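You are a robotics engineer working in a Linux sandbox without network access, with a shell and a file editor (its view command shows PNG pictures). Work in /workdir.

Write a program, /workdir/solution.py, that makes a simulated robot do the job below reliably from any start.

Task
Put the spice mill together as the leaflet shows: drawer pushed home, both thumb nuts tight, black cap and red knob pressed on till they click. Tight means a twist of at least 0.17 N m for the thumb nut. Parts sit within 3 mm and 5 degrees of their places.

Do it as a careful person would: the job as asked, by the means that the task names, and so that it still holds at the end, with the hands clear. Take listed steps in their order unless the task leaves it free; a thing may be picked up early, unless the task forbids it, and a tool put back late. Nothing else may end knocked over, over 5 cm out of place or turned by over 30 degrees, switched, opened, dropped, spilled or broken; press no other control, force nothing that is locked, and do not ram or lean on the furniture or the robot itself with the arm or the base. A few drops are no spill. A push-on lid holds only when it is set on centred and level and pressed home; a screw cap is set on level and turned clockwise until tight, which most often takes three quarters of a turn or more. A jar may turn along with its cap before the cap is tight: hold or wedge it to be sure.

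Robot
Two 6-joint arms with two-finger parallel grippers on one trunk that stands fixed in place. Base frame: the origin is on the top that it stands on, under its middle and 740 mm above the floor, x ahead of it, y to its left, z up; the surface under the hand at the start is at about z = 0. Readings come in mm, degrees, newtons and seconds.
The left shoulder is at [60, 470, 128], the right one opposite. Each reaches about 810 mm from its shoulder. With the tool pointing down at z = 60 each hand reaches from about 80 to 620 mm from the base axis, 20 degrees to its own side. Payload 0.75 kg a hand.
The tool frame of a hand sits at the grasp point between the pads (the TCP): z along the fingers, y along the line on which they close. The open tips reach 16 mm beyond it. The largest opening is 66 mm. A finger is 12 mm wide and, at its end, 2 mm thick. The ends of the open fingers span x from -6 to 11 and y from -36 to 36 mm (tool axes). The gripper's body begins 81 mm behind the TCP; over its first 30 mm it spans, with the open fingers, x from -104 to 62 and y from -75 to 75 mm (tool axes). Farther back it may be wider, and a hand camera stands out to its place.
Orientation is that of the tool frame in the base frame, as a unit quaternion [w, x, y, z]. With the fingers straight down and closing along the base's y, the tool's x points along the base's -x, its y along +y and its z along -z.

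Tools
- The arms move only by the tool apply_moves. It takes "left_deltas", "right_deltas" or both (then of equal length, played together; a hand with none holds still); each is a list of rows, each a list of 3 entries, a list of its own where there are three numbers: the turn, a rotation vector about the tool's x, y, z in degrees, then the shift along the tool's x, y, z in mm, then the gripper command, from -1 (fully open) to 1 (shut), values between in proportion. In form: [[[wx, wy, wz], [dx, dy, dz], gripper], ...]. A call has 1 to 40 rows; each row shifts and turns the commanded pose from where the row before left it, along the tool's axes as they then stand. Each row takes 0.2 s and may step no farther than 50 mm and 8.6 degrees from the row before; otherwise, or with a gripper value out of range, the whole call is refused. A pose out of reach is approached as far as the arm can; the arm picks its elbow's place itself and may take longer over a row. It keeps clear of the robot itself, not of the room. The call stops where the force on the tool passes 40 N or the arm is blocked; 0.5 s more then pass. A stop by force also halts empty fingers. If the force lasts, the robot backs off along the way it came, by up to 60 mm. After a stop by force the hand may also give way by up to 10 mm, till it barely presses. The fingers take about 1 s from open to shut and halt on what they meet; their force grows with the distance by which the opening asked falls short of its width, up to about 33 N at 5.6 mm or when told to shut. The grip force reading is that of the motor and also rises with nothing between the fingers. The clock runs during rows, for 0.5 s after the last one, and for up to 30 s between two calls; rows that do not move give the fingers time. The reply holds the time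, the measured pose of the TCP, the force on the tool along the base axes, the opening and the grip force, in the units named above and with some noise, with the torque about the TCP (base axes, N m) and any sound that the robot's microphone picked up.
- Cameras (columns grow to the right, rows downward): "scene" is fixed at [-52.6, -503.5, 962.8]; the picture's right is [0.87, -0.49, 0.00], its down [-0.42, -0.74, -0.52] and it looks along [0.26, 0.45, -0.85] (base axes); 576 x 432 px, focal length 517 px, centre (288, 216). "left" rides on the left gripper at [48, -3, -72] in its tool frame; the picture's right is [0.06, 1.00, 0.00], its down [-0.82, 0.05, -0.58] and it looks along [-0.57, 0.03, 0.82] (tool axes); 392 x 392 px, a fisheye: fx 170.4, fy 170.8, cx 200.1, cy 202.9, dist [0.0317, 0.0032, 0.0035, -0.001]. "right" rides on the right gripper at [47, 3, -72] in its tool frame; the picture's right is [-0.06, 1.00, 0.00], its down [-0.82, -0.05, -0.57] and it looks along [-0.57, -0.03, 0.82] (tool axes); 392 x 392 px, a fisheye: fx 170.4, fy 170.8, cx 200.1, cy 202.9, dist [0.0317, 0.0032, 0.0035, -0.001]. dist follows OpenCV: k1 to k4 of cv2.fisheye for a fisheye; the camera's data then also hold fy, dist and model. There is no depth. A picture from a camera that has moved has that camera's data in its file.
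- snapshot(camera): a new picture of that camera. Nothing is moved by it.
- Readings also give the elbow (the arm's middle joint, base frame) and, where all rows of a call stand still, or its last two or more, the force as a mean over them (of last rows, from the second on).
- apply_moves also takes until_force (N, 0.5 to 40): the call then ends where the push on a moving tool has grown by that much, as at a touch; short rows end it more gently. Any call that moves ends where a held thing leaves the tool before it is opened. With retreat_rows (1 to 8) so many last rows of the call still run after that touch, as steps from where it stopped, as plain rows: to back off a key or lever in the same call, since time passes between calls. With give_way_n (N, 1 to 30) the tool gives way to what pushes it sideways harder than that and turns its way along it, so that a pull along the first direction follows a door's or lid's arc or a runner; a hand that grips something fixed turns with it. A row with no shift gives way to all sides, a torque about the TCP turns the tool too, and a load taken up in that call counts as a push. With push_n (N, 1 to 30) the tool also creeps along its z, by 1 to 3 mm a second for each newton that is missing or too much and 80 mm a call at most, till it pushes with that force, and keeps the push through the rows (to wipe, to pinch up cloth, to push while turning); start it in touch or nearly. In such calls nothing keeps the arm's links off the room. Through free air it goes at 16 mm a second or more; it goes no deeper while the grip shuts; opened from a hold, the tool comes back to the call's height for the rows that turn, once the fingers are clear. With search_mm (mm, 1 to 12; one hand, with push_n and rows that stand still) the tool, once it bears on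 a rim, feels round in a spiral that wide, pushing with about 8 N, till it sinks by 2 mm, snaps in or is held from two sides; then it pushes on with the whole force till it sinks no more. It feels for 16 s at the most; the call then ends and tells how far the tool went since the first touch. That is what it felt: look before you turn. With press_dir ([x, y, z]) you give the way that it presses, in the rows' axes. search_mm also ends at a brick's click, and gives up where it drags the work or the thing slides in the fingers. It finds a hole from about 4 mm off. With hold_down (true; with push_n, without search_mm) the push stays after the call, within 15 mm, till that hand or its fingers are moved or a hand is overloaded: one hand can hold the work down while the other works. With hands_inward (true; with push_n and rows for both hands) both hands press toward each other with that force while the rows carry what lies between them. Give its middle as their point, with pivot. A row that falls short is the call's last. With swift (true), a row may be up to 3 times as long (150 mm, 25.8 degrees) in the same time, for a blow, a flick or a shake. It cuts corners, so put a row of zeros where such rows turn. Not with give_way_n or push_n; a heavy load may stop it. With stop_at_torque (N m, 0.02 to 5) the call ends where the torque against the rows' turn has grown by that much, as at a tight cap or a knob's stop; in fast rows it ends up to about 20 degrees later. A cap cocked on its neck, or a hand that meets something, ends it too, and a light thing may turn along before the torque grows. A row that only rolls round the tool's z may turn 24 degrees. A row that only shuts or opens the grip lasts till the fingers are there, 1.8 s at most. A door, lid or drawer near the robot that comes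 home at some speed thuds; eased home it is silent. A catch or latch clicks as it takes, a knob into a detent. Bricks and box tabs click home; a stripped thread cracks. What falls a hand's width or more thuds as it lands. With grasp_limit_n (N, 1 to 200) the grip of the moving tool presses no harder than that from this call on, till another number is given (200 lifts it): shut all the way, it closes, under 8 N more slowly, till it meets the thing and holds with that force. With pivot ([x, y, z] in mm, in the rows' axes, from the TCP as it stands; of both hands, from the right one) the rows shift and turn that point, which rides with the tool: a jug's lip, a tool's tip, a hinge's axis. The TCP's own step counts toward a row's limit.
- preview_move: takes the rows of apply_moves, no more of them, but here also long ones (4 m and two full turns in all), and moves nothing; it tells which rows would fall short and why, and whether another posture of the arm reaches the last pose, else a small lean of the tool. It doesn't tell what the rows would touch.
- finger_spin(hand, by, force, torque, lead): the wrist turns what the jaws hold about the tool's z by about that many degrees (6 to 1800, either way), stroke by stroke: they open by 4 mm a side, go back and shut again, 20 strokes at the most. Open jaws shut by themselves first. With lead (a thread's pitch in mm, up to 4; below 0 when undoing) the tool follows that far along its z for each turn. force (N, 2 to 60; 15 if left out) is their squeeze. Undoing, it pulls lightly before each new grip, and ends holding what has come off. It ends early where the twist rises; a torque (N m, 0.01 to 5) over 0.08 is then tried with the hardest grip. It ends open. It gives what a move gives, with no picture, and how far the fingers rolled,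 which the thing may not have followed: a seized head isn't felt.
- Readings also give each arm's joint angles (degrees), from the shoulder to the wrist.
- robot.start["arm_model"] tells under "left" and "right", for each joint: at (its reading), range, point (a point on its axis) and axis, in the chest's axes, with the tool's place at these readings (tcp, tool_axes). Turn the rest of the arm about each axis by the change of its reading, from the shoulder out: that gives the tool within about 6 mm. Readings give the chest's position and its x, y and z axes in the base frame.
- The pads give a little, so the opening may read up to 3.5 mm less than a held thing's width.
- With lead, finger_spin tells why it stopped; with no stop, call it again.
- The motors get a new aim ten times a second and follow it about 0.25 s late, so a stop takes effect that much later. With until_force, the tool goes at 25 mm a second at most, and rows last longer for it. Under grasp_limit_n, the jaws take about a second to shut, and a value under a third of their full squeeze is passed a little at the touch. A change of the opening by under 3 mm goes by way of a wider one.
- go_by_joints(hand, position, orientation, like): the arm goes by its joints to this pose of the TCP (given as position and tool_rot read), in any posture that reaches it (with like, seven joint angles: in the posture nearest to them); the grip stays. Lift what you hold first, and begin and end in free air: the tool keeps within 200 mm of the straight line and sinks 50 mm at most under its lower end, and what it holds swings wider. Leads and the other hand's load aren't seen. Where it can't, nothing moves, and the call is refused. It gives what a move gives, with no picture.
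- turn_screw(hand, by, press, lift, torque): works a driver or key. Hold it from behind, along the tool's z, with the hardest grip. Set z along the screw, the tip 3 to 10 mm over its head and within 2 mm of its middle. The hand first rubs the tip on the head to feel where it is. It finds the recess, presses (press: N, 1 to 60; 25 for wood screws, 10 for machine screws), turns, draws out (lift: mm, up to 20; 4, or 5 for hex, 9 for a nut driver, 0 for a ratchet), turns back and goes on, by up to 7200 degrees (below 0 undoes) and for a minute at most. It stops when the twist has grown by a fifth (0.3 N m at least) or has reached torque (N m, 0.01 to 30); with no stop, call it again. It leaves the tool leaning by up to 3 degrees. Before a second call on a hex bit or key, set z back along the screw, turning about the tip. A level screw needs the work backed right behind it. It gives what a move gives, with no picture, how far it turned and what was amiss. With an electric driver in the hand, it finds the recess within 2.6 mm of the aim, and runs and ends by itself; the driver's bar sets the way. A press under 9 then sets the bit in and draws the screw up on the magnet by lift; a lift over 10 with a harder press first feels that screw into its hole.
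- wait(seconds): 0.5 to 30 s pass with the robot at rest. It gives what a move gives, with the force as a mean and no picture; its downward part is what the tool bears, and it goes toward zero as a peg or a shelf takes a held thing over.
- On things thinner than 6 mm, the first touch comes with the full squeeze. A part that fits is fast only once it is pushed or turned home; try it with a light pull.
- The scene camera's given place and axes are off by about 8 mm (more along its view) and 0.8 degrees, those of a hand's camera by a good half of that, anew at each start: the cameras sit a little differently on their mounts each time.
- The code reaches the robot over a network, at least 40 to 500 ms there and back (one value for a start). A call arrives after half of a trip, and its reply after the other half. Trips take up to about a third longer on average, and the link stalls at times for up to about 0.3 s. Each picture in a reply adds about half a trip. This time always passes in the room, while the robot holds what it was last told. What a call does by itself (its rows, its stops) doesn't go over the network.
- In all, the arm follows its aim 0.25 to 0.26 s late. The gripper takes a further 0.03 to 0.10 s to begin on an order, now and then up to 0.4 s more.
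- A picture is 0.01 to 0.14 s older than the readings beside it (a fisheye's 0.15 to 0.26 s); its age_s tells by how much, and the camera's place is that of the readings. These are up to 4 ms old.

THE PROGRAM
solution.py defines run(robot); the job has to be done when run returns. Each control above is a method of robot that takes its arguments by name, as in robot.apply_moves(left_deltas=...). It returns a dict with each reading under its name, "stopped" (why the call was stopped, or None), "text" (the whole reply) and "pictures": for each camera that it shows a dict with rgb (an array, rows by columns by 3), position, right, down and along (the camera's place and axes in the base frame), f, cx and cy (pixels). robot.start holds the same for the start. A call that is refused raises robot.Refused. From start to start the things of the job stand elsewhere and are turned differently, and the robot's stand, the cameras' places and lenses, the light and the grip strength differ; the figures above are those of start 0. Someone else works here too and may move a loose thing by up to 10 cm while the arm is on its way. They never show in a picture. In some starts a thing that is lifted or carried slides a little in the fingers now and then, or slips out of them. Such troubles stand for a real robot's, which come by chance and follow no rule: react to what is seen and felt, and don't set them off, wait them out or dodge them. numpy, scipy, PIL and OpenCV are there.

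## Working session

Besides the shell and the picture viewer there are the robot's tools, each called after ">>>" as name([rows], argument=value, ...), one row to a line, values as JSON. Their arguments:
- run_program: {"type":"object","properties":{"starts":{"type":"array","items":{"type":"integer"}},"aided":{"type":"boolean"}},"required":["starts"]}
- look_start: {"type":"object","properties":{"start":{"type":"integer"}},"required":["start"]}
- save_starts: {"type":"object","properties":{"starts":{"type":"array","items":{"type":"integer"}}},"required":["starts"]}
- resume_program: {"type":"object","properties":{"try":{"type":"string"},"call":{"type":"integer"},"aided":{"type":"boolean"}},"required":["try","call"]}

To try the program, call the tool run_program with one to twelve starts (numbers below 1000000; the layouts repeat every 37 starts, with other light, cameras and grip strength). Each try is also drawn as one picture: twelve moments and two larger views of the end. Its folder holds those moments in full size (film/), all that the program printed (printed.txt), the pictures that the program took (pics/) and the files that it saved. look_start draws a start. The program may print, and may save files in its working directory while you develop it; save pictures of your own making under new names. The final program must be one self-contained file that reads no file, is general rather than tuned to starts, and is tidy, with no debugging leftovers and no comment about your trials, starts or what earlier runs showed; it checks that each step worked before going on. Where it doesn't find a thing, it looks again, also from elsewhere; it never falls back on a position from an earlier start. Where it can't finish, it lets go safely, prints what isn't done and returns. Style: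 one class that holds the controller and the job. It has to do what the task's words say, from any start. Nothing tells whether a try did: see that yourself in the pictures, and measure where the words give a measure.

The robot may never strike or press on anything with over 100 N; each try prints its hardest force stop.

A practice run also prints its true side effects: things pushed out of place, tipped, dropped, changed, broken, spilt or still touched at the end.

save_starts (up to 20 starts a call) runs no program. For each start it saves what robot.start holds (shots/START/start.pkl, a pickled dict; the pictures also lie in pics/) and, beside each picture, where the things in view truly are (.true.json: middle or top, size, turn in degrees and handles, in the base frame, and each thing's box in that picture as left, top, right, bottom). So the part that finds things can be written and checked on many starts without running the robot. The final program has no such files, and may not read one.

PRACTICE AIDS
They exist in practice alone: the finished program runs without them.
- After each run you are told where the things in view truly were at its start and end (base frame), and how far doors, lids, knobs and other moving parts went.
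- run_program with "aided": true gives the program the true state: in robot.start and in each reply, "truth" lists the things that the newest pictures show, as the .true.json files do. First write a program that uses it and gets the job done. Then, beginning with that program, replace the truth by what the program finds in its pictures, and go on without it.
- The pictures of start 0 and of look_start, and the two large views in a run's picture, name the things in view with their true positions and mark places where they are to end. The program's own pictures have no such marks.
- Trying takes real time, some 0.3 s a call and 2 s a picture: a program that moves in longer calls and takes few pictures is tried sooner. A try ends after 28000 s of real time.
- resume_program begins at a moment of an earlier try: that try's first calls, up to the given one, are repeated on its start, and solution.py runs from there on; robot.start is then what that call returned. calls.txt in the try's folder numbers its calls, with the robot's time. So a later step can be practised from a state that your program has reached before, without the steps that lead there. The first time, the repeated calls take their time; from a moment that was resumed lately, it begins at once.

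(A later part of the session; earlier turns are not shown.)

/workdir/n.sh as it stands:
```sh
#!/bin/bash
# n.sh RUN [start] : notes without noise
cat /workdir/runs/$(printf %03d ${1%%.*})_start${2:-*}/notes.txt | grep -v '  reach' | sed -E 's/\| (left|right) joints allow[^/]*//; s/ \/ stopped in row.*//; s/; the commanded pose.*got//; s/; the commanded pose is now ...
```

```bash
cd /workdir && cat src/m_screw.py src/n_drawer.py; python3 -m pyflakes solution.py 2>&1 | head
```

```text
    # ------------------------------------------------------------ working on what is in place

    def stance_at(self, point, yaws, leans, opening, but, pads, sweep=0, back=None):
        """The arm and its pose in the mill's frame that put the pads best at a point of the mill.

        sweep is the roll that has to be free to either side; back is the way from the point to
        where the hand comes from, if that is not along the fingers.
        """
        mill = self.fixtures['mill'].place
        stances = [(yaw, lean) for lean in leans for yaw in yaws]
        tools = np.array([mill @ pose(point, hand_rotation(*stance)) @ shift(*-np.array(pads))
                          for stance in stances])
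        backs = tools @ shift(z=-RUN_UP - 17) if back is None else pose(mill[:3, :3] @ back) @ tools
        options = []
        for arm in self.arms:
            costs = self.posture_costs(arm, tools, backs, opening, but)
            for row in np.flatnonzero(np.isfinite(costs)):
                q = self.joints_for(arm, tools[row])
                rolled = q + np.outer(np.linspace(-sweep, sweep, 9), np.eye(6)[5])
                if np.abs(rolled[:, 5]).max() < 170:
                    gap = self.clearance(arm, rolled, opening, but).min() if sweep else 9
                    cost = (costs[row] + norm(q - arm.q) / 150 + 0.5 * max(6 - gap, 0) ** 2
                            + (sweep * stances[row][1] / 400) ** 2)
                    options.append((cost, arm, tools[row]))
        if not options:
            raise Trouble('no hand gets at the mill there')
        _, arm, tool = min(options, key=lambda option: option[0])
        self.note('stance', (_, arm.name, (inv(mill) @ tool)[:3, 2], (inv(mill) @ tool)[:3, 0]))
        return arm, inv(mill) @ tool

    def straddle(self, arm, stance, opening):
        """Brings the open fingers down to a stance in the mill's frame, checking by eye."""
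        mill = self.fixtures['mill']
        self.take_turn(arm)
        self.set_opening(arm, opening)
        self.travel(arm, mill.place @ stance @ shift(z=-RUN_UP - 17))
        self.fit_mill(self.look(arm), 5)
        for _ in range(3):
            self.reach(arm, mill.place @ stance @ shift(z=-17), (mill.place @ stance)[:3, 2], 1.0)
            self.fit_mill(self.look(arm), 2)
            miss = (inv(self.tool_at(arm)) @ mill.place @ stance)[:3, 3]
            self.note('straddle', miss)
            if norm(miss[:2]) < 1.2:
                break
        self.close_in(arm, mill.place @ stance)

    def roll(self, arm, opening, degrees, most, **options):
        """Sets the fingers, then turns the last joint alone."""
        count = int(np.ceil(abs(degrees) / most + 1e-6))
        reply = self.send(arm, [opening] + [turn(Z * degrees / count)] * count, **options)
        arm.aim = arm.q if reply['stopped'] else arm.aim + degrees * np.eye(6)[5]
        return reply

    def wind_back(self, arm, stance, degrees):
        """Turns the open fingers to so far before a stance, and undoes the hand's drift from it."""
        goal = self.line_to(arm, self.fixtures['mill'].place @ stance)[-1] - degrees * np.eye(6)[5]
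        self.roll(arm, NUT_GAP, goal[5] - arm.q[5], 24)
        for share in (0.6, 0.8, 0.8):
            drift = (self.tool_at(arm) - self.tool_at(arm, goal))[:3, 3]
            if norm(drift) > 2.7:
                self.follow(arm, [arm.q + share * (goal - arm.q)], 8)
                self.note('   recentre', (drift, (self.tool_at(arm) - self.tool_at(arm, goal))[:3, 3]))

    def stroke(self, arm, stance, degrees, most, **options):
        """Turns a nut by one stroke; says whether it was in the fingers, whether it resisted, and
        how far off its stance the hand has come."""
        self.wind_back(arm, stance, degrees / 2)
        reply = self.roll(arm, 0, degrees, most, **options)
        self.note('stroke', (degrees, bool(reply['stopped']), arm.width, (inv(self.fixtures['mill'].place @ stance) @ self.tool_at(arm))[:3, 3]))
        drift = (self.tool_at(arm) - self.fixtures['mill'].place @ stance)[:2, 3]
        return abs(arm.width - NUT_WIDTH) < 3, bool(reply['stopped']), norm(drift)

    def nut_height(self, arm, stance, nut):
        """Opens the fingers round a nut, and looks how high it stands over its seat."""
        self.relax(arm)
        self.wind_back(arm, stance, 0)
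        if not self.fit_seated(self.look(arm), nut, nut.seat, 6):
            self.lift(arm)
            self.inspect(self.look(arm), nut, nut.seat)
            raise Trouble('the fingers came off the %s' % nut.name)
        return (nut.sits - nut.seat)[2, 3]

    def run_down(self, arm, stance, nut):
        """Spins a nut down its stud with long strokes and a light grip; gives the turn made."""
        turned = 0
        for count in range(32):
            held, stopped, drift = self.stroke(arm, stance, STROKE, 22, stop_at_torque=0.12,
                                               grasp_limit_n=12)
            turned += STROKE * (held and not stopped)
            due = stopped or turned >= THREAD_TURN
            if due or not held or drift > 5.5 or count % 5 == 0:
                if self.nut_height(arm, stance, nut) < NUT_DOWN and due:
                    return turned
        raise Trouble('the %s does not run down' % nut.name)

    def tighten(self, arm, stance, nut, turned):
        """Turns a nut with short strokes and the hardest grip, till it has resisted three times
        or the fingers have slid round it for turns after the thread's end."""
        stops = 0
        for count in range(60):
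            held, stopped, drift = self.stroke(arm, stance, 48, 3, stop_at_torque=0.25,
                                               grasp_limit_n=200)
            turned += 48 * (held and not stopped)
            if stopped or not held or drift > 5.5 or count % 8 == 7:
                stops += self.nut_height(arm, stance, nut) < NUT_DOWN + 0.5 and held and stopped
            if stops == 3 or turned > THREAD_TURN + 1000:
                return
        raise Trouble('the fingers do not stay on the %s' % nut.name)

    def screw_down(self, nut):
        arm, stance = self.stance_at(apply(nut.seat, 12 * Z), range(0, 360, 10), range(0, 17, 2),
                                     NUT_GAP, [nut], (1.5, 0, 10.5), STROKE / 2)
        self.straddle(arm, stance, NUT_GAP)
        self.tighten(arm, stance, nut, self.run_down(arm, stance, nut))
        self.relax(arm)
        self.set_opening(arm, NUT_GAP)
        self.glide(arm, self.tool_at(arm) @ shift(z=-30), 10)
        if self.inspect(self.look(arm), nut, nut.seat, NUT_DOWN) > NUT_DOWN:
            raise Trouble('the %s does not get tight' % nut.name)

    def pinch(self, point, yaws, opening, but, twist=0):
        """Shuts the fingers round a point of the mill, which centres and squares what is there.

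        They may then twist that round the spindle. Gives its width.
        """
        arm, stance = self.stance_at(point, yaws, LEANS, opening, but, (PAD_X, 0, PAD_Z))
        self.straddle(arm, stance, opening)
        self.set_opening(arm, 0)
        width = arm.width
        self.note('pinched', (arm.width, arm.force))
        if twist:
            self.glide(arm, self.fixtures['mill'].place @ turn(Z * twist) @ stance, 8)
            self.relax(arm)
        self.set_opening(arm, opening)
        self.glide(arm, self.tool_at(arm) @ shift(z=-30), 10)
        return width

    def square_spindle(self):
        """Turns the spindle till the fingers lie flat on its square, in line with the mill."""
        for twist in (0, 30, 0, 30, 0):
            width = self.pinch(SPINDLE_SQUARE, range(-twist, 360 - twist, 90), 22,
                               [self.part(SPINDLE)], twist)
            if twist == 0 and width < 5.4:
                return

    # ------------------------------------------------------------ the drawer

    def clear_the_way(self, part):
        """Moves a part aside if it lies where the drawer has to pass."""
        self.put_aside()
        if part.lost:
            self.look_for(part)
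        x, y, z = apply(inv(self.fixtures['mill'].place) @ part.place, part.form.points).T
        if np.any((np.abs(x) < 35) & (y > -190) & (y < -50) & (z > 16)):
            move = self.relay_move(part)
            if np.isfinite(move.cost):
                self.pick(move.arm, part, move.grasp)
                self.set_down(move.arm, part, move.goal)

    def slide_in(self, drawer):
        """Slides the drawer into its slot, nose first, as far as the fingers have room."""
        arm, goal = self.fetch(drawer)
        mill = self.fixtures['mill']
        entry = drawer.seat @ shift(0, -DRAWER_ENTRY, 0.8) @ turn(-2 * X, DRAWER_NOSE)
        self.travel(arm, mill.place @ shift(0, -14, 36) @ entry @ inv(drawer.held))
        self.measure(arm, drawer, entry, 5)
        self.align(arm, drawer, entry, 1.0, DOWN_AND_IN, DRAWER_NOSE)
        for step in (shift(y=17) @ entry @ turn(X, DRAWER_NOSE), goal @ shift(z=0.8)):
            for _ in range(2):
                self.go_on(arm, mill.place @ step @ inv(drawer.held))
                short = -self.measure(arm, drawer, step, 4)[1, 3]
                if short < 6:
                    break
            else:
                break
        if step[1, 3] - short < entry[1, 3] + 10:
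            for back in (3, 10):
                self.relax(arm)
                self.glide(arm, mill.place @ shift(y=-back) @ entry @ inv(drawer.held), 8)
            raise Trouble('the drawer does not go into its slot')
        self.leave(arm, drawer, shift(y=step[1, 3] - short - goal[1, 3]) @ goal)

    def drawer_gap(self, drawer):
        """Looks how far the drawer stands out."""
        knob = apply(self.fixtures['mill'].place @ drawer.seat, DRAWER_KNOB)
        return self.inspect(self.peer(knob, 75), drawer, drawer.seat, reach=84)

    def push_stance(self, drawer, gap):
        """The arm and the stance that push the drawer in farthest, and the gap that is left."""
        for left in range(0, max(int(gap) - 8, 1), 12):
            with suppress(Trouble):
                return *self.stance_at(apply(drawer.seat, DRAWER_KNOB - (left + 5) * Y),
                                       range(0, 181, 15), LEANS, 0, [drawer], (PAD_X, 0, 6),
                                       back=(left - gap - 14) * Y), left
        raise Trouble('no hand gets at the drawer')

    def push_home(self, drawer):
        """Pushes on the drawer's knob with the shut fingers."""
        mill, gap, beyond = self.fixtures['mill'], (drawer.seat - drawer.sits)[1, 3], 3
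        for _ in range(5):
            arm, stance, left = self.push_stance(drawer, gap)
            start = shift(y=left - gap - 9) @ stance
            self.take_turn(arm)
            self.set_opening(arm, 45)
            self.travel(arm, mill.place @ shift(0, -12, 34) @ start)
            self.fit_mill(self.look(arm), 5)
            self.set_opening(arm, 0)
            self.reach(arm, mill.place @ start, mill.place[:3, :3] @ DOWN_AND_IN, 1.2)
            self.go_on(arm, mill.place @ shift(y=beyond * (left == 0)) @ stance)
            self.note('pushed', ((inv(mill.place @ stance) @ self.tool_at(arm))[:3, 3], arm.force))
            self.relax(arm)
            self.glide(arm, mill.place @ shift(0, -16, 16) @ stance, 10)
            drawer.sits = drawer.seat @ shift(y=-left)
            gap, beyond = self.drawer_gap(drawer), beyond + 3 * (left == 0)
            if gap < 2 and left == 0:
                return
        raise Trouble('the drawer does not go home')
python3.13: No module named pyflakes
```

```bash
cd /workdir && for s in 22 24 8 12 16 5; do echo "--- $s"; W=170 ./n.sh 40 $s | grep -E "=====|TROUBLE|shut|held |wide" | cut -c1-170| tail -n 14; done
```

```text
--- 22
===== drawer
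118 p51 248s drawer shut 55.00 @[259.6 355.4 36. ] t1.0 err[-7. 2. 1.] T0 y1
120 p52 250s drawer held 0.38 held[ 4.2 0. 10. ] ax[-9.9 0.3] 
===== ring burr
165 p62 311s ring burr shut 37.50 @[449.5 176.3 13.1] t2.5 err[-7. 4. 0.] T0 y-1
167 p63 313s ring burr held 0.34 held[ 3.1 -0.4 13.4] ax[1.5 0.2] 
===== spindle
198 p72 350s spindle shut 7.10 @[409.2 254.6 73. ] t0.2 err[-6. 5. 6.] T0 y-3
===== hopper
243 p81 404s hopper shut 57.10 @[483. 411.2 23. ] t0.2 err[-8. 5. -0.] T0
245 p82 406s hopper held 0.55 held[2.7 0.1 8.6] ax[0.5 0.2] 
--- 24
===== drawer
112 p49 225s drawer shut 55.00 @[223.9 266. 30. ] t13.1 err[ 1. -1. 2.] T14 y0
114 p50 227s drawer held 0.30 held[4.1 0.3 9.7] ax[0.1 0.5] 
===== ring burr
158 p60 284s ring burr shut 42.30 @[190.2 433.6 11.3] t4.0 err[ 2. 2. -2.] T0 y0
158 p60 284s TROUBLE the fingers missed the ring burr
===== ring burr
177 p65 310s ring burr shut 37.80 @[190.8 434.9 11.7] t4.7 err[ 3. 1. -1.] T0 y1
--- 8
===== drawer
138 p61 310s drawer shut 54.90 @[289.2 181.2 31.7] t14.4 err[-1. -1. 2.] T15 y-0
140 p62 312s drawer held 0.37 held[ 4.5 -0.1 9.7] ax[ 0.1 -0.1] 
===== ring burr
182 p73 368s ring burr shut 37.20 @[438. 166. 12.6] t0.4 err[ 1. 0. -0.] T0 y-1
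184 p74 370s ring burr held 0.30 held[ 5.1 -0.4 10.5] ax[10.8 0.5] 
===== spindle
224 p83 429s spindle shut 6.90 @[416.3 249.6 73. ] t0.2 err[ 1. -0. 6.] T0 y-7
===== hopper
256 p91 472s hopper shut 57.00 @[408.1 297. 41. ] t0.7 err[-1. 1. 1.] T0
258 p92 474s hopper held 0.49 held[3.4 0.1 9.5] ax[-19.3 0.1] 
--- 12
===== drawer
98 p42 206s drawer shut 55.30 @[243.6 275.4 35.5] t1.1 err[2. 1. 0.] T0 y0
100 p43 208s drawer held 0.39 held[2.7 0. 9.6] ax[ 0.4 -0.1] true[153.3 46.6 64. ] y-61 t0
===== ring burr
156 p56 285s ring burr shut 36.50 @[272.3 514.1 17.9] t13.5 err[-1. 7. 1.] T15 y-1
158 p57 286s ring burr held 0.37 held[ 2.8 0.1 10.8] ax[13.9 -0.3] 
===== spindle
192 p66 330s spindle shut 7.20 @[372.4 297.8 73. ] t0.2 err[2. 5. 6.] T0 y-4
===== hopper
216 p73 361s hopper shut 56.30 @[126.5 272.8 22.5] t0.4 err[-1. 2. -1.] T0
218 p74 363s hopper held 0.50 held[ 3.6 0.1 10.2] ax[10. 0.4] 
--- 16
===== drawer
101 p42 224s drawer shut 55.10 @[155.8 255.9 35.9] t0.6 err[3. 2. 1.] T0 y-1
103 p43 226s drawer held 0.41 held[ 4.3 0.1 10.6] ax[-10.1 -0.2] 
--- 5
===== drawer
104 p44 198s drawer shut 54.60 @[209.7 268.5 35.9] t0.7 err[ 8. -2. 1.] T0 y-0
106 p45 199s drawer held 0.39 held[3.6 0.1 9.6] ax[-9.6 -0.1] true[168.2 -2.9 65. ] y-158 t0
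===== ring burr
155 p57 262s ring burr shut 36.20 @[216.7 445.8 30.8] t0.1 err[9. 1. 1.] T0 y-0
157 p58 263s ring burr held 0.34 held[ 2.1 0.2 11. ] ax[10.8 -0.6] 
 call 174 {'push_n': 8, 'search_mm': 3} STOP r2: it sank and bears again, or is held from two sides / the left tool went since the first touch: [-0.1, 0.1, -6.2]
===== spindle
200 p70 315s spindle shut 7.20 @[395. 287.5 73. ] t0.3 err[11. 2. 6.] T0 y16
===== hopper
239 p81 391s hopper shut 55.40 @[439.7 497.7 30.2] t23.4 err[9. 4. 0.] T24
241 p82 393s hopper held 0.53 held[3.9 0.1 9.7] ax[ 8.8 -0.2] 
```

>>> run_program(starts=[22,24,8,12,16,5], aided=true)

```text
start 22: the program ran to its end; ended at 1370 s after 866 calls; force stops 0; side effects: none; picture: runs/041_start22/film.png
truly, at the start (base frame, mm): spice mill body middle [294.0, 51.0, 74.0], turned -73.0 degrees; mill drawer middle [267.0, 353.0, 35.0], turned 15.0 degrees; ring burr middle [456.0, 172.0, 13.0], turned 18.0 degrees; burr spindle middle [415.0, 250.0, 67.0], turned -90.0 degrees; copper hopper middle [491.0, 406.0, 23.0], turned -58.0 degrees; mill bridge middle [355.0, 363.0, 29.0], turned -90.0 degrees; spacer collar middle [281.0, -149.0, 9.0], turned 108.0 degrees; mill crank middle [343.0, -407.0, 11.0], turned -180.0 degrees; thumb nut middle [226.0, -338.0, 7.0], turned -167.0 degrees; thumb nut middle [307.0, -109.0, 7.0], turned 104.0 degrees; spindle cap middle [465.0, -291.0, 8.0], turned -10.0 degrees; crank knob middle [83.0, -180.0, 18.0], turned 126.0 degrees; mill works board middle [340.0, 320.0, 12.0], turned -90.0 degrees; mill crank board middle [341.0, -261.0, 5.0], turned -92.0 degrees; spice mill leaflet middle [611.0, 6.0, 133.0], turned -91.0 degrees
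truly, at the end (base frame, mm): spice mill body middle [292.0, 51.0, 74.0], turned -72.0 degrees; mill drawer middle [303.0, 54.0, 33.0], turned -73.0 degrees; ring burr middle [319.0, 59.0, 80.0], turned 18.0 degrees; burr spindle middle [319.0, 60.0, 117.0], turned 108.0 degrees; copper hopper middle [319.0, 59.0, 104.0], turned 19.0 degrees; mill bridge middle [319.0, 60.0, 131.0], turned -72.0 degrees; spacer collar middle [319.0, 60.0, 144.0], turned 84.0 degrees; mill crank middle [329.0, 27.0, 162.0], turned -75.0 degrees; thumb nut middle [331.0, 19.0, 142.0], turned 16.0 degrees; thumb nut middle [305.0, 99.0, 142.0], turned -31.0 degrees; spindle cap middle [320.0, 60.0, 176.0], turned 13.0 degrees; crank knob middle [338.0, -8.0, 172.0], turned -168.0 degrees; label feeder middle [271.0, 620.0, 38.0], turned -90.0 degrees; mill works board middle [340.0, 320.0, 12.0], turned -90.0 degrees; mill crank board middle [341.0, -261.0, 5.0], turned -92.0 degrees
The spice mill is put together.

start 24: the program ran to its end; ended at 1540 s after 993 calls; force stops 0; side effects: none; picture: runs/041_start24/film.png
truly, at the start (base frame, mm): spice mill body middle [356.0, 46.0, 74.0], turned 156.0 degrees; mill drawer middle [223.0, 267.0, 28.0], turned -30.0 degrees; ring burr middle [188.0, 432.0, 13.0], turned 167.0 degrees; burr spindle middle [442.0, 247.0, 67.0], turned -87.0 degrees; copper hopper middle [350.0, 476.0, 23.0], turned 91.0 degrees; mill bridge middle [375.0, 356.0, 29.0], turned -87.0 degrees; spacer collar middle [452.0, -222.0, 9.0], turned 119.0 degrees; mill crank middle [226.0, -321.0, 11.0], turned -114.0 degrees; thumb nut middle [209.0, -224.0, 7.0], turned 22.0 degrees; thumb nut middle [309.0, -386.0, 7.0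], turned 99.0 degrees; spindle cap middle [179.0, 37.0, 8.0], turned 52.0 degrees; crank knob middle [475.0, -374.0, 18.0], turned -93.0 degrees; mill crank board middle [340.0, -260.0, 5.0], turned -90.0 degrees; mill works board middle [363.0, 312.0, 12.0], turned -87.0 degrees; spice mill leaflet middle [607.0, -80.0, 133.0], turned -87.0 degrees
truly, at the end (base frame, mm): spice mill body middle [354.0, 46.0, 74.0], turned 156.0 degrees; mill drawer middle [350.0, 35.0, 33.0], turned 156.0 degrees; ring burr middle [343.0, 21.0, 80.0], turned -24.0 degrees; burr spindle middle [344.0, 21.0, 117.0], turned -114.0 degrees; copper hopper middle [343.0, 20.0, 104.0], turned -69.0 degrees; mill bridge middle [344.0, 21.0, 131.0], turned -24.0 degrees; spacer collar middle [344.0, 21.0, 144.0], turned 163.0 degrees; mill crank middle [313.0, 35.0, 162.0], turned 156.0 degrees; thumb nut middle [304.0, 37.0, 142.0], turned 79.0 degrees; thumb nut middle [381.0, 3.0, 142.0], turned -26.0 degrees; spindle cap middle [344.0, 21.0, 176.0], turned 13.0 degrees; crank knob middle [280.0, 50.0, 172.0], turned 79.0 degrees; shipping label middle [245.0, 620.0, 75.0], turned -90.0 degrees; label feeder middle [271.0, 620.0, 38.0], turned -90.0 degrees; mill works board middle [363.0, 312.0, 12.0], turned -87.0 degrees; mill crank board middle [340.0, -260.0, 5.0], turned -90.0 degrees
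The spice mill is put together.

start 8: the program ran to its end; ended at 1430 s after 905 calls; force stops 0; side effects: none; picture: runs/041_start8/film.png
truly, at the start (base frame, mm): spice mill body middle [324.0, 14.0, 74.0], turned -100.0 degrees; mill drawer middle [290.0, 182.0, 30.0], turned -42.0 degrees; ring burr middle [437.0, 166.0, 13.0], turned 113.0 degrees; burr spindle middle [415.0, 250.0, 67.0], turned -90.0 degrees; copper hopper middle [449.0, 330.0, 40.0], turned 164.0 degrees; mill bridge middle [355.0, 363.0, 29.0], turned -90.0 degrees; spacer collar middle [419.0, -298.0, 19.0], turned -118.0 degrees; mill crank middle [196.0, -133.0, 11.0], turned -79.0 degrees; thumb nut middle [231.0, -354.0, 7.0], turned -115.0 degrees; thumb nut middle [214.0, -232.0, 7.0], turned 59.0 degrees; spindle cap middle [457.0, -230.0, 8.0], turned 125.0 degrees; crank knob middle [278.0, -437.0, 18.0], turned 178.0 degrees; mill crank board middle [340.0, -260.0, 5.0], turned -90.0 degrees; mill works board middle [340.0, 320.0, 12.0], turned -90.0 degrees; spice mill leaflet middle [612.0, -3.0, 133.0], turned -87.0 degrees
truly, at the end (base frame, mm): spice mill body middle [325.0, 12.0, 74.0], turned -99.0 degrees; mill drawer middle [337.0, 11.0, 33.0], turned -99.0 degrees; ring burr middle [352.0, 8.0, 80.0], turned -99.0 degrees; burr spindle middle [352.0, 8.0, 117.0], turned -99.0 degrees; copper hopper middle [352.0, 8.0, 104.0], turned -114.0 degrees; mill bridge middle [352.0, 9.0, 131.0], turned 82.0 degrees; spacer collar middle [352.0, 9.0, 144.0], turned -170.0 degrees; mill crank middle [346.0, -26.0, 162.0], turned -100.0 degrees; thumb nut middle [359.0, 49.0, 142.0], turned 91.0 degrees; thumb nut middle [346.0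, -34.0, 142.0], turned 57.0 degrees; spindle cap middle [352.0, 8.0, 176.0], turned 102.0 degrees; crank knob middle [339.0, -62.0, 172.0], turned 139.0 degrees; mill works board middle [340.0, 320.0, 12.0], turned -90.0 degrees; mill crank board middle [340.0, -260.0, 5.0], turned -90.0 degrees
The spice mill is put together.

start 12: the program ran to its end; ended at 1320 s after 812 calls; force stops 0; side effects: none; picture: runs/041_start12/film.png
truly, at the start (base frame, mm): spice mill body middle [310.0, 118.0, 74.0], turned 87.0 degrees; mill drawer middle [242.0, 274.0, 35.0], turned 26.0 degrees; ring burr middle [273.0, 507.0, 17.0], turned 133.0 degrees; burr spindle middle [370.0, 293.0, 67.0], turned -93.0 degrees; copper hopper middle [127.0, 271.0, 23.0], turned -146.0 degrees; mill bridge middle [316.0, 409.0, 29.0], turned -93.0 degrees; spacer collar middle [223.0, -227.0, 9.0], turned 150.0 degrees; mill crank middle [358.0, -314.0, 21.0], turned 52.0 degrees; thumb nut middle [284.0, -72.0, 7.0], turned 33.0 degrees; thumb nut middle [134.0, -47.0, 7.0], turned 108.0 degrees; spindle cap middle [228.0, -77.0, 8.0], turned -103.0 degrees; crank knob middle [105.0, -182.0, 18.0], turned -91.0 degrees; spice mill leaflet middle [537.0, 131.0, 133.0], turned -91.0 degrees; mill crank board middle [345.0, -232.0, 5.0], turned -86.0 degrees; mill works board middle [299.0, 366.0, 12.0], turned -93.0 degrees
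truly, at the end (base frame, mm): spice mill body middle [310.0, 118.0, 74.0], turned 87.0 degrees; mill drawer middle [299.0, 119.0, 33.0], turned 87.0 degrees; ring burr middle [283.0, 120.0, 80.0], turned 86.0 degrees; burr spindle middle [283.0, 121.0, 117.0], turned 86.0 degrees; copper hopper middle [283.0, 120.0, 104.0], turned -144.0 degrees; mill bridge middle [282.0, 120.0, 131.0], turned -93.0 degrees; spacer collar middle [283.0, 121.0, 144.0], turned 92.0 degrees; mill crank middle [286.0, 156.0, 161.0], turned 85.0 degrees; thumb nut middle [285.0, 162.0, 142.0], turned 162.0 degrees; thumb nut middle [280.0, 78.0, 142.0], turned -3.0 degrees; spindle cap middle [283.0, 122.0, 176.0], turned 49.0 degrees; crank knob middle [289.0, 192.0, 172.0], turned -90.0 degrees; mill works board middle [299.0, 366.0, 12.0], turned -93.0 degrees; shipping label middle [195.0, 670.0, 75.0], turned -90.0 degrees; label feeder middle [221.0, 670.0, 38.0], turned -90.0 degrees; mill crank board middle [345.0, -232.0, 5.0], turned -86.0 degrees
The spice mill is put together.

start 16: the program ran to its end; ended at 1275 s after 730 calls; force stops 0; side effects: none; picture: runs/041_start16/film.png
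truly, at the start (base frame, mm): spice mill body middle [232.0, 82.0, 74.0], turned -96.0 degrees; mill drawer middle [153.0, 254.0, 35.0], turned 120.0 degrees; ring burr middle [269.0, 210.0, 13.0], turned 115.0 degrees; burr spindle middle [315.0, 300.0, 67.0], turned -90.0 degrees; copper hopper middle [392.0, 414.0, 27.0], turned 102.0 degrees; mill bridge middle [255.0, 413.0, 29.0], turned -90.0 degrees; spacer collar middle [194.0, -277.0, 19.0], turned -31.0 degrees; mill crank middle [150.0, -139.0, 21.0], turned 178.0 degrees; thumb nut middle [368.0, -37.0, 7.0], turned -133.0 degrees; thumb nut middle [290.0, -32.0, 7.0], turned 69.0 degrees; spindle cap middle [239.0, -189.0, 18.0], turned 172.0 degrees; crank knob middle [338.0, -131.0, 18.0], turned 44.0 degrees; spice mill leaflet middle [514.0, 59.0, 133.0], turned -89.0 degrees; mill crank board middle [197.0, -209.0, 5.0], turned -125.0 degrees; mill works board middle [240.0, 370.0, 12.0], turned -90.0 degrees
truly, at the end (base frame, mm): spice mill body middle [232.0, 82.0, 74.0], turned -96.0 degrees; mill drawer middle [243.0, 80.0, 33.0], turned -97.0 degrees; ring burr middle [260.0, 78.0, 80.0], turned 83.0 degrees; burr spindle middle [260.0, 78.0, 117.0], turned 175.0 degrees; copper hopper middle [260.0, 78.0, 104.0], turned 9.0 degrees; mill bridge middle [260.0, 78.0, 131.0], turned -96.0 degrees; spacer collar middle [260.0, 77.0, 145.0], turned 90.0 degrees; mill crank middle [256.0, 43.0, 161.0], turned -97.0 degrees; thumb nut middle [264.0, 120.0, 142.0], turned -140.0 degrees; thumb nut middle [255.0, 37.0, 142.0], turned 14.0 degrees; spindle cap middle [260.0, 76.0, 176.0], turned 128.0 degrees; crank knob middle [252.0, 6.0, 171.0], turned -139.0 degrees; mill works board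 middle [240.0, 370.0, 12.0], turned -90.0 degrees; shipping label middle [145.0, 670.0, 75.0], turned -90.0 degrees; label feeder middle [171.0, 670.0, 38.0], turned -90.0 degrees; mill crank board middle [197.0, -209.0, 5.0], turned -125.0 degrees
The spice mill is put together.

start 5: the program ran to its end; ended at 1496 s after 1026 calls; force stops 0; side effects: none; picture: runs/041_start5/film.png
truly, at the start (base frame, mm): spice mill body middle [200.0, 102.0, 74.0], turned 81.0 degrees; mill drawer middle [202.0, 270.0, 35.0], turned -76.0 degrees; ring burr middle [208.0, 445.0, 30.0], turned -117.0 degrees; burr spindle middle [384.0, 286.0, 67.0], turned -90.0 degrees; copper hopper middle [431.0, 494.0, 30.0], turned -15.0 degrees; mill bridge middle [325.0, 399.0, 29.0], turned -90.0 degrees; spacer collar middle [355.0, -207.0, 19.0], turned 140.0 degrees; mill crank middle [296.0, -104.0, 11.0], turned -21.0 degrees; thumb nut middle [398.0, -334.0, 7.0], turned -22.0 degrees; thumb nut middle [420.0, -279.0, 12.0], turned 101.0 degrees; spindle cap middle [178.0, -229.0, 8.0], turned 110.0 degrees; crank knob middle [186.0, -344.0, 18.0], turned 149.0 degrees; mill crank board middle [320.0, -229.0, 5.0], turned -83.0 degrees; spice mill leaflet middle [548.0, 88.0, 133.0], turned -89.0 degrees; mill works board middle [310.0, 356.0, 12.0], turned -90.0 degrees
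truly, at the end (base frame, mm): spice mill body middle [201.0, 103.0, 74.0], turned 82.0 degrees; mill drawer middle [190.0, 105.0, 33.0], turned 81.0 degrees; ring burr middle [173.0, 107.0, 80.0], turned 172.0 degrees; burr spindle middle [174.0, 108.0, 117.0], turned -130.0 degrees; copper hopper middle [172.0, 107.0, 104.0], turned 169.0 degrees; mill bridge middle [174.0, 108.0, 131.0], turned 81.0 degrees; spacer collar middle [174.0, 108.0, 144.0], turned 71.0 degrees; mill crank middle [196.0, 135.0, 160.0], turned 50.0 degrees; thumb nut middle [168.0, 66.0, 142.0], turned -12.0 degrees; thumb nut middle [180.0, 149.0, 142.0], turned -127.0 degrees; spindle cap middle [178.0, -229.0, 8.0], turned 110.0 degrees; crank knob middle [220.0, 164.0, 167.0], turned -121.0 degrees; shipping label middle [195.0, 670.0, 75.0], turned -90.0 degrees; mill works board middle [310.0, 356.0, 12.0], turned -90.0 degrees; label feeder middle [221.0, 670.0, 38.0], turned -90.0 degrees; mill crank board middle [320.0, -229.0, 5.0], turned -83.0 degrees
Stopped, because the red knob is nowhere to be seen.
Not done: black cap.
```

```bash
cd /workdir; for s in 22 24 8 12 16; do echo "--- $s"; W=150 ./n.sh 41 $s | grep -E "TROUBLE|END"; done; echo; W=190 ./n.sh 41 5 | sed -n '/===== crank/,$p' | grep -v "close_in" | head -120
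```

```text
--- 22
471 p136 781s TROUBLE the thumb nut does not go down
473 p136 784s TROUBLE there is no room for the thumb nut
475 p136 789s TROUBLE there is no room for the thumb nut
477 p136 793s TROUBLE the thumb nut slipped out of the fingers
498 p141 826s TROUBLE the thumb nut slipped out of the fingers
521 p146 860s TROUBLE the thumb nut slipped out of the fingers
729 p189 1184s TROUBLE the right hand cannot reach there
END t 1370.3 cpu 100 real 1259 in calls 1103 MB 482
--- 24
159 p60 279s TROUBLE the fingers missed the ring burr
END t 1539.9 cpu 98 real 1450 in calls 1292 MB 728
--- 8
151 p58 291s TROUBLE the drawer does not go into its slot
END t 1430.3 cpu 78 real 1282 in calls 1141 MB 510
--- 12
643 p159 1042s TROUBLE the crank slipped out of the fingers
END t 1319.9 cpu 126 real 1215 in calls 1015 MB 945
--- 16
END t 1275.0 cpu 82 real 1160 in calls 1013 MB 482

===== crank
636 p162 976s stance 1.42 left [ 0. 0. -1.] [ 1. -0. -0.]
650 p164 997s straddle [-0.33 0.54 18.1 ]
653 p164 1000s pinched 5.10 [ 1.2 -4.2 0.3]
655 p164 1003s plan 1.12 left True -10.00
658 p165 1009s crank check 0.34 @[ 303.9 -105.1 11.5] t1.5 err[ 8. -1. 0.] T0 y-1
662 p166 1013s crank check 0.36 @[ 303.6 -105.1 9.9] t3.0 err[ 8. -1. -1.] T0 y-1
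666 p167 1018s crank check 0.38 @[ 303.5 -104.4 10. ] t4.5 err[ 8. -0. -1.] T0 y-1
667 p167 1019s crank shut 20.90 @[ 303.5 -104.4 10. ] t4.5 err[ 8. -0. -1.] T0 y-1
669 p168 1021s crank held 0.33 held[ 3.5 -0.1 9.4] ax[10.3 -0.8] 
671 p169 1025s crank measure 0.29 0.37 [-0.54 1.14 41.93] [-0.57 -0.26 0.08] held[ 3.5 -0. 9.3] ax[10.1 -0.8] true[ 33. 3.4 205. ] y0 t2
675 p170 1029s crank measure 0.29 0.40 [ 0.56 -0.48 0.25] [-0.14 -0.08 0.08] held[ 3.4 -0.2 9.6] ax[10. -0.9] true[ 34.3 1.6 191. ] y0 t2
679 p171 1033s crank measure 0.28 0.39 [ 0.47 -0.25 -1.45] [ 0.01 -0.24 0.03] held[ 3.4 -0.2 9.6] ax[ 9.9 -0.9] true[ 34.3 1.6 190. ] y0 t2
681 p172 1035s crank measure 0.30 0.39 [-0.5 -0.49 -0.8 ] [-0.11 -0.62 -0.34] held[ 2.8 -0. 8.8] ax[ 9.6 -0.9] true[ 34.4 0.6 163. ] y-1 t2
685 p173 1039s crank inspect 0.36 [ 0.4 -0.69 -0.69 0.73 2.2 0.6 ] true[ 34.4 0.6 161. ] y0 t4
CHECKPOINT 9 685
===== red knob
685 p173 1039s plan 4.07 right False -10.00
689 p174 1047s red knob check 0.44 @[ 194.8 -348.2 17.3] t0.5 err[ 9. -4. -1.] T0
693 p175 1050s red knob check 0.41 @[ 195. -348.3 18.2] t0.8 err[ 9. -4. 0.] T0
696 p176 1053s red knob check 0.39 @[ 195.6 -348. 18.8] t1.7 err[10. -4. 1.] T0
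697 p176 1054s red knob shut 23.40 @[ 195.6 -348. 18.8] t1.7 err[10. -4. 1.] T0
699 p177 1056s red knob held 0.31 held[ 5.2 -0. 7.5] ax[9.8 0.4] 
711 p179 1072s red knob first 0.39 @[359.9 -19.8 17.8] t0.6 err[ 8. -4. -0.] T0
713 p180 1078s red knob second 0.32 @[360.1 -19.9 17.9] t0.1 err[ 8. -4. -0.] T0
713 p180 1078s plan 0.51 left True -10.00
717 p181 1089s red knob check 0.56 @[360.5 -16.5 16.7] t0.4 err[ 8. -0. -1.] T0
721 p182 1093s red knob check 0.49 @[360.3 -16. 17.1] t0.6 err[ 8. 0. -1.] T0
725 p183 1097s red knob check 0.44 @[359.9 -16.2 17.8] t0.7 err[ 8. -0. -0.] T0
726 p183 1099s red knob shut 23.60 @[359.9 -16.2 17.8] t0.7 err[ 8. -0. -0.] T0
728 p184 1100s red knob held 0.38 held[ 3.7 -0. 8.2] ax[ 9.9 -0. ] 
730 p185 1108s red knob measure 0.42 0.34 [-1.04 -1.32 35.14] [ 0.37 0.14 -0.21] held[ 3.8 -0. 8. ] ax[10.1 0. ] true[ 70.5 2.6 208. ] y2 t0
734 p186 1112s red knob measure 0.40 0.35 [-0.23 0.23 -0.95] [-0.29 0.18 0.03] held[ 3.7 -0. 8. ] ax[10. 0.1] true[ 69.5 2.5 192. ] y3 t0
736 p187 1114s wide 0.29 0.45 0.44
736 p187 1114s red knob measure 0.45 0.34 [-2.36 -1.19 1.41] [-2.23 19.27 0. ] held[ 4. -0.1 8.5] ax[28.2 -2.1] true[ 68.2 4.3 179. ] y8 t23
742 p187 1125s TROUBLE the red knob does not click
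===== red knob
746 p188 1130s wide 0.21 0.20 0.44
746 p188 1130s red knob measure 0.21 0.35 [ 0.56 1.36 33.28] [0.06 1.18 0.05] held[5.3 0.2 8.4] ax[29.4 -1.9] true[ 74.2 5.1 215. ] y60 t61
750 p189 1134s wide 0.20 0.20 0.44
750 p189 1134s red knob measure 0.20 0.33 [-0.53 -0.61 0.66] [ 0.01 -0.06 0.22] held[5.2 0.2 8.4] ax[29.5 -1.9] true[ 75.9 7.4 202. ] y60 t60
754 p190 1138s wide 0.20 0.20 0.44
754 p190 1138s red knob measure 0.20 0.32 [1.11 0.18 0.98] [0.22 0.16 0.26] held[5.3 0.3 8.3] ax[29.6 -1.9] true[ 75. 6.3 203. ] y60 t60
758 p191 1142s wide 0.19 0.19 0.44
758 p191 1142s red knob measure 0.19 0.33 [ 0.13 -0.99 1.36] [-0.1 -0.01 0.12] held[5.4 0.3 8.2] ax[29.6 -1.9] true[ 75.9 7.4 203. ] y59 t59
760 p192 1144s wide 0.18 0.18 0.44
760 p192 1144s red knob measure 0.18 0.32 [-1.52 0.12 -4.27] [-0.07 0.12 0.09] held[5.3 0.2 8.2] ax[29.7 -1.9] true[ 76.2 5.4 181. ] y59 t60
766 p192 1156s TROUBLE the red knob does not click
===== red knob
770 p193 1162s wide 0.18 0.18 0.44
770 p193 1162s red knob measure 0.18 0.31 [-1.51 0.74 34.02] [-0.46 0.31 0.86] held[5.4 0. 7.9] ax[29.7 -2.7] true[ 67.6 -20. 215. ] y0 t60
777 p194 1169s wide 0.20 0.20 0.44
777 p194 1169s red knob measure 0.20 0.32 [-0.86 -0.35 -1.46] [-0.49 0.17 -0.38] held[4.6 0. 8.5] ax[29.9 -2.8] true[ 69.3 -17.8 198. ] y-4 t55
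781 p195 1173s wide 0.21 0.20 0.44
781 p195 1173s red knob measure 0.21 0.33 [-0.02 -0.67 0.46] [-0.23 0.4 0.04] held[ 4.4 -0. 9. ] ax[30.2 -3. ] true[ 69.2 -16.8 200. ] y-4 t55
785 p196 1177s wide 0.19 0.19 0.44
785 p196 1177s red knob measure 0.19 0.31 [-0.08 -0.35 0.36] [0.31 0.09 0.2 ] held[4.3 0. 9.3] ax[30.4 -3.1] true[ 68.2 -16.9 200. ] y-4 t55
787 p197 1179s wide 0.19 0.19 0.44
787 p197 1179s red knob measure 0.19 0.30 [-0.62 1.37 -2.83] [-0.36 0.18 -0.04] held[ 4.4 -0. 9.2] ax[30.5 -3.2] true[ 68.3 -17.9 180. ] y-4 t55
 call 796 {} / heard: thud
797 p198 1195s red knob inspect 0.07 [ 0.12 0.62 3.6 -0.9 0.1 0.01] true[89.2 6.2 18. ] y22 t123
800 p199 1200s red knob inspect 0.05 [ 0.02 -0.23 -0.47 -0.6 0.07 -0.02] true[85.8 22.9 12. ] y18 t82
802 p200 1206s red knob inspect 0.09 [ 0.46 -0.81 0.16 0.74 0.25 -0.05] true[85.8 22.9 12. ] y18 t82
802 p200 1206s TROUBLE the red knob is not on the mill
===== red knob
804 p201 1209s red knob first -0.19 @[226.9 147.6 27.4] t92.8 err[ 64. -47. 15.] T82
810 p204 1221s red knob first 0.39 @[170.2 193. 12. ] t82.4 err[ 7. -2. -0.] T82
812 p205 1226s red knob second 0.45 @[170.2 193. 12.2] t82.1 err[ 7. -2. 0.] T82
812 p205 1226s plan 15.06 left False -40.00
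815 p206 1231s red knob check 0.40 @[172.3 193.6 11.5] t80.9 err[ 9. -1. -0.] T82
819 p207 1234s red knob check 0.36 @[171.4 193.3 11. ] t81.3 err[ 8. -2. -1.] T82
822 p208 1237s red knob check 0.44 @[171.5 193.3 11.3] t82.6 err[ 9. -2. -1.] T82
823 p208 1238s red knob shut 23.80 @[171.5 193.3 11.3] t82.6 err[ 9. -2. -1.] T82
825 p209 1240s wide 0.30 0.30 0.44
825 p209 1240s red knob held 0.30 held[ 6.2 0.1 16.3] ax[39. 2.9] true[82.4 25.5 41. ] y12 t83
837 p211 1263s red knob first 0.37 @[395. 45. 17.6] t0.4 err[10. -1. -0.] T0
839 p212 1267s red knob second 0.35 @[395. 44.3 18.2] t0.1 err[10. -2. 0.] T0
839 p212 1267s plan 3.82 left True -0.00
843 p213 1277s red knob check 0.41 @[394.1 45.9 16.7] t0.5 err[ 9. -0. -1.] T0
847 p214 1281s red knob check 0.44 @[394. 45.9 17.2] t0.6 err[ 9. -0. -1.] T0
850 p215 1283s red knob check 0.46 @[394.1 45.7 17.6] t0.4 err[ 9. -0. -0.] T0
851 p215 1284s red knob shut 23.40 @[394.1 45.7 17.6] t0.4 err[ 9. -0. -0.] T0
853 p216 1286s red knob held 0.38 held[1.4 0.1 7. ] ax[ 0.1 -0.3] 
855 p217 1291s red knob measure 0.34 0.22 [ 1.17 7.97 35.26] [-1.88 -0.03 3.78] held[1.5 0.1 6.9] ax[ 0.2 -0.2] true[ 66.1 -16.2 207. ] y164 t1
860 p218 1296s red knob measure 0.34 0.21 [ 0.27 -0.96 -0.04] [ 0.02 -0.34 -0.09] held[1.6 0.1 6.8] ax[ 0.4 -0.2] true[ 66.3 -25.2 192. ] y160 t1
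864 p219 1300s red knob measure 0.36 0.21 [ 0.01 -0.49 0.92] [-0.31 -0.32 -0.21] held[1.9 0.1 6.5] ax[ 0.8 -0.2] true[ 66.3 -25.2 193. ] y160 t1
 call 865 {'until_force': np.float64(12.316013544000805)} STOP r6: FORCE
866 p220 1302s wide 0.26 0.43 0.46
866 p220 1302s red knob measure 0.43 0.21 [ 1.13 -0.83 8.21] [-7.74 -3.53 -0.61] held[2. 0. 6.4] ax[9.2 0.1] true[ 65.9 -22.3 183. ] y159 t7
 call 867 {'push_n': 8, 'search_mm': 3} STOP r2: it sank and bears again, or is held from two sides / the left tool went since the first touch: [1.3, 0.6, -6.7]
869 p221 1306s red knob measure 0.41 0.27 [ -3.24 -11.64 -2.58] [-8.05 -2.23 -3.75] held[2.2 0. 6.2] ax[10.2 0.3] true[ 65.5 -26.4 175. ] y160 t10
 call 874 {'push_n': 22} / heard: snap
879 p222 1322s red knob inspect 0.00 [ 0.11 0.19 -0.18 -0.27 0.11 0. ] true[ 63.1 -37.8 167. ] y157 t8
882 p223 1325s red knob inspect 0.14 [ 0.17 -0.3 8.81 1.09 0.26 -0.02] true[ 63.1 -37.8 167. ] y157 t8
884 p224 1330s red knob inspect 0.07 [-0.45 2.56 2.72 0.83 0.21 0.01] true[ 63.1 -37.8 167. ] y157 t8
884 p224 1330s TROUBLE the red knob is not on the mill
===== red knob
886 p225 1334s red knob first 0.01 @[221.9 143.1 21.9] t113.8 err[ 2. -21. -145.] T8
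923 p243 1378s TROUBLE the red knob is nowhere to be seen
===== red knob
957 p259 1416s TROUBLE the red knob is nowhere to be seen
===== red knob
991 p275 1454s TROUBLE the red knob is nowhere to be seen
===== red knob
1025 p291 1492s TROUBLE the red knob is nowhere to be seen
END t 1496.0 cpu 106 real 1369 in calls 1203 MB 482
```

```bash
cd /workdir; W=175 ./n.sh 41 22 | awk '$1>=445 && $1<=535 || /call (4[4-9][0-9]|5[0-3][0-9])/' | grep -v "close_in\|=====\|CHECK" | head -60; echo ...;  W=175 ./n.sh 41 22 | grep -B7 -A3 "cannot reach"; W=175 ./n.sh 41 22 | tail -n 8
```

```text
448 p128 716s wide 0.10 0.15 0.28
448 p128 716s thumb nut measure 0.10 0.33 [-0.09 -1.15 0.01] [-0.21 -0.83 -0.4 ] held[ 2.7 -0.5 11.7] ax[-38.9 -0.1] true[ 42. 0.4 142. ] y89 t0 true[-41.5 0.9 157. ] y-157 t1
452 p129 720s wide 0.11 0.23 0.28
452 p129 720s thumb nut measure 0.23 0.34 [-0.93 -0.47 6.13] [ 1.89 10.72 0.04] held[-2.2 -0.3 8.4] ax[-46. -2.1] true[ 42. 0.4 142. ] y89 t0 true[-41.5 0.9 157. ] y-156 t2
456 p130 725s wide 0.07 0.13 0.28
456 p130 725s thumb nut measure 0.07 0.29 [-0.62 -0.18 0.62] [ 0.46 0.89 -0.44] held[-3.4 -0.4 7.6] ax[-46.3 -2.2] true[ 42. 0.4 142. ] y89 t0 true[-41.8 -0.1 150. ] y-157 t8
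458 p131 726s wide 0.11 0.11 0.28
458 p131 726s thumb nut measure 0.11 0.23 [-0.72 -0.64 10.21] [ 0.31 -1.23 -0.03] held[-4.2 -0.6 7. ] ax[-46.5 -2.2] true[ 42. 0.4 142. ] y89 t0 true[-42.8 0.2 148. ] y-157 t0
 call 459 {'push_n': 8, 'search_mm': 3} / the right tool went since the first touch: [-2.4, -0.8, -1.1]
461 p132 745s thumb nut measure 0.21 0.24 [ 1.15 -0.13 10.95] [-1. -0.56 -4.7 ] held[-5.8 -0.9 5.6] ax[-47.4 -1.7] true[ 41.5 0. 142. ] y88 t0 true[-42.6 0. 148. ] y-164 t0
 call 462 {'until_force': np.float64(13.582932477247507)} STOP r5: FORCE
463 p133 747s thumb nut measure 0.24 0.23 [ 1.14 0.12 10.78] [-1.13 -0.06 -2.69] held[-5.8 -0.7 5.6] ax[-47.7 -1.2] true[ 41.5 0. 142. ] y88 t0 true[-42.6 0. 148. ] y-162 t0
 call 464 {'push_n': 8, 'search_mm': 3} / the right tool went since the first touch: [-1.7, 0.8, -1.6]
466 p134 766s thumb nut measure 0.31 0.20 [ 0.84 -0.38 11.7 ] [ -1.89 -2.76 -12.36] held[-7.7 -0.6 4.5] ax[-47. -1.3] true[ 41.8 1. 142. ] y88 t0 true[-42.3 1. 148. ] y-171 t0
 call 467 {'until_force': np.float64(11.266438795998369)} STOP r5: FORCE
468 p135 768s thumb nut measure 0.34 0.21 [ 0.27 -0.25 11.35] [-1.7 -1.17 -8.06] held[-7.6 -0.5 4.9] ax[-47.1 -1. ] true[ 41.8 1. 142. ] y88 t0 true[-42.3 1. 148. ] y-166 t0
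 call 469 {'push_n': 8, 'search_mm': 3} STOP r2: it sank and bears again, or is held from two sides / the right tool went since the first touch: [-0.4, 2.6, -3.0]
471 p136 781s wide 0.12 0.29 0.28
471 p136 781s thumb nut measure 0.29 0.21 [ 3.8 -0.95 12.48] [ -2.45 -5.75 -11.26] held[-11.1 -0.3 2.2] ax[-45.2 -0.9] true[ 41.8 1. 142. ] y88 t0 true[-42.3 1. 148. ] y-171 t
471 p136 781s TROUBLE the thumb nut does not go down
473 p136 784s TROUBLE there is no room for the thumb nut
475 p136 789s TROUBLE there is no room for the thumb nut
477 p136 793s TROUBLE the thumb nut slipped out of the fingers
 call 478 go_by_joints {} STOP stopped (right hand): the held thing left the tool | stopped (right hand): the held thing left the tool; the commanded pose is now the measured 
484 p137 806s thumb nut first 0.38 @[301.1 98.9 149.9] t20.3 err[-6. 2. 2.] T0
486 p138 810s thumb nut second 0.43 @[301. 100.4 149.7] t1.5 err[-6. 3. 2.] T0
486 p138 810s plan 3.83 left True 0.00
489 p139 815s thumb nut check 0.42 @[301.1 100.6 149.4] t1.4 err[-6. 4. 1.] T0
493 p140 819s thumb nut check 0.45 @[300.9 100.3 149.2] t2.0 err[-6. 3. 1.] T0
496 p141 822s thumb nut check 0.42 @[301. 100.1 149.3] t1.8 err[-6. 3. 1.] T0
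497 p141 824s thumb nut shut 22.10 @[301. 100.1 149.3] t1.8 err[-6. 3. 1.] T0
 call 498 {} STOP r5: the held thing left the tool
498 p141 826s TROUBLE the thumb nut slipped out of the fingers
504 p142 833s thumb nut first 0.36 @[299.3 102.4 151.2] t169.3 err[-6. 3. 3.] T0
506 p143 838s thumb nut second 0.46 @[299.6 102.7 148.8] t0.7 err[-5. 4. 1.] T0
506 p143 838s plan 3.66 left True -10.00
509 p144 846s thumb nut check 0.40 @[299.9 102.1 149.5] t0.9 err[-5. 3. 2.] T0
516 p145 854s thumb nut check 0.40 @[299.4 102.1 149.5] t1.0 err[-6. 3. 2.] T0
519 p146 857s thumb nut check 0.35 @[299.3 102.9 148.9] t1.2 err[-6. 4. 1.] T0
520 p146 858s thumb nut shut 23.50 @[299.3 102.9 148.9] t1.2 err[-6. 4. 1.] T0
 call 521 {} STOP r5: the held thing left the tool
521 p146 860s TROUBLE the thumb nut slipped out of the fingers
528 p147 875s thumb nut first 0.48 @[298.9 102.4 148.6] t1.5 err[-6. 3. 1.] T0
530 p148 877s thumb nut second 0.46 @[298.9 102. 149. ] t0.9 err[-6. 3. 1.] T0
530 p148 877s plan 7.83 left True -0.00
534 p149 888s thumb nut check 0.36 @[299.4 101.9 148.6] t1.4 err[-6. 3. 1.] T0
...
710 p185 1160s crank measure 0.23 0.24 [ 0.37 1.47 -0.95] [ 0.15 -0.49 -0.9 ] held[ 1.7 -0.1 14.3] ax[-18.6 -5.4] true[ 40. -4.7 194. ] y-5 t6
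714 p186 1164s crank measure 0.24 0.26 [-0.84 -0.3 0.13] [ 0.47 -0.44 0.02] held[ 1.5 -0.1 14.6] ax[-18.9 -4.9] true[ 38.7 -5.4 195. ] y-4 t5
724 p187 1175s crank measure 0.24 0.25 [ 1.03 0.66 -1.36] [-0.05 0.05 -0.19] held[ 1.4 -0.2 14.8] ax[-18.9 -4.6] true[ 40.9 -5.1 194. ] y-4 t4
726 p188 1178s crank measure 0.23 0.25 [ 0.59 1.07 20.44] [ 2.16 2.61 -0.37] held[ 1.5 0. 14.7] ax[-18.3 -4.8] true[ 40.9 -5.1 186. ] y-4 t7
 call 727 {'push_n': 8, 'search_mm': 3} STOP r2: it sank and bears again, or is held from two sides / the right tool went since the first touch: [0.7, 0.1, -5.4]
729 p189 1184s wide 0.05 0.24 0.27
729 p189 1184s crank measure 0.24 0.24 [-0.45 2.1 17.93] [16.76 22.35 -2.29] held[ 4.6 0.1 10.9] ax[ 5.7 -3. ] true[ 39.7 -2.5 169. ] y1 t32
729 p189 1184s TROUBLE the right hand cannot reach there
===== crank
743 p191 1204s crank first 0.40 @[ 327.7 -253.8 19.8] t2.7 err[-3. 2. -1.] T0 y-0
745 p192 1210s crank second 0.42 @[ 327.6 -253.8 21.6] t1.7 err[-3. 2. 1.] T0 y0
851 p221 1342s black cap measure 0.38 0.29 [0.73 0.05 3.18] [ 0.67 -0.83 0.03] held[ 2.8 -0.1 13.5] ax[-17.6 0.3] true[ 2.3 -0.9 182. ] y85 t2
 call 852 {'push_n': 8, 'search_mm': 3} STOP r2: it sank and bears again, or is held from two sides / the right tool went since the first touch: [0.9, 1.9, -1.0] / heard: snap
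854 p222 1348s black cap measure 0.41 0.27 [ 4.2 2.55 -3.57] [ 1.74 -2.71 0.06] held[ 2.8 -0.2 13.4] ax[-17.6 0.3] true[ 0.1 1.9 176. ] y85 t3
858 p223 1352s black cap inspect 0.32 [ 2.12 -1.8 6.43 0.12 0.1 -0.09] true[ 0.1 1.9 176. ] y85 t1
CHECKPOINT 11 858
861 p224 1356s crank inspect 0.32 [-0.91 0.94 0.91 -0.81 -0.45 -0.77] true[ 34.3 0.3 162. ] y-3 t4
863 p225 1361s drawer inspect 0.25 [ 0.09 2.06 -0.06 1.43 0.02 -0.77] true[ 0.5 -16.1 33. ] y-1 t0
END t 1370.3 cpu 100 real 1259 in calls 1103 MB 482
```

```bash
cd /workdir && cat sh.py | head -30; python3 sh.py 041.5 186,187,188,218 480 4 2>&1 | tail -n 3
```

```text
"""sh.py RUN idxs [size] [cols] [crop] : logged pictures with the fitted outlines"""
from off import *
d=load(sys.argv[1]); idx=eval(sys.argv[2]); size=int(sys.argv[3]) if sys.argv[3:] else 500; cols=int(sys.argv[4]) if sys.argv[4:] else 3
crop=eval(sys.argv[5]) if sys.argv[5:] else (60,50,340,330); ims=[]
for i in idx:
    l=d['log'][i]; v=prepare(l['pic'])
    sh=[(globals()[k],p) for k,p in l.get('shapes',[]) if norm(p[:3,3])<330 and p[2,3]>0] if not sys.argv[6:] else []
    im=draw(v,sh,crop=crop,size=size); cv2.putText(im,f"{i} {l['tag']}",(3,14),0,.5,(0,255,255)); ims.append(im)
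mont(ims,cols)
```

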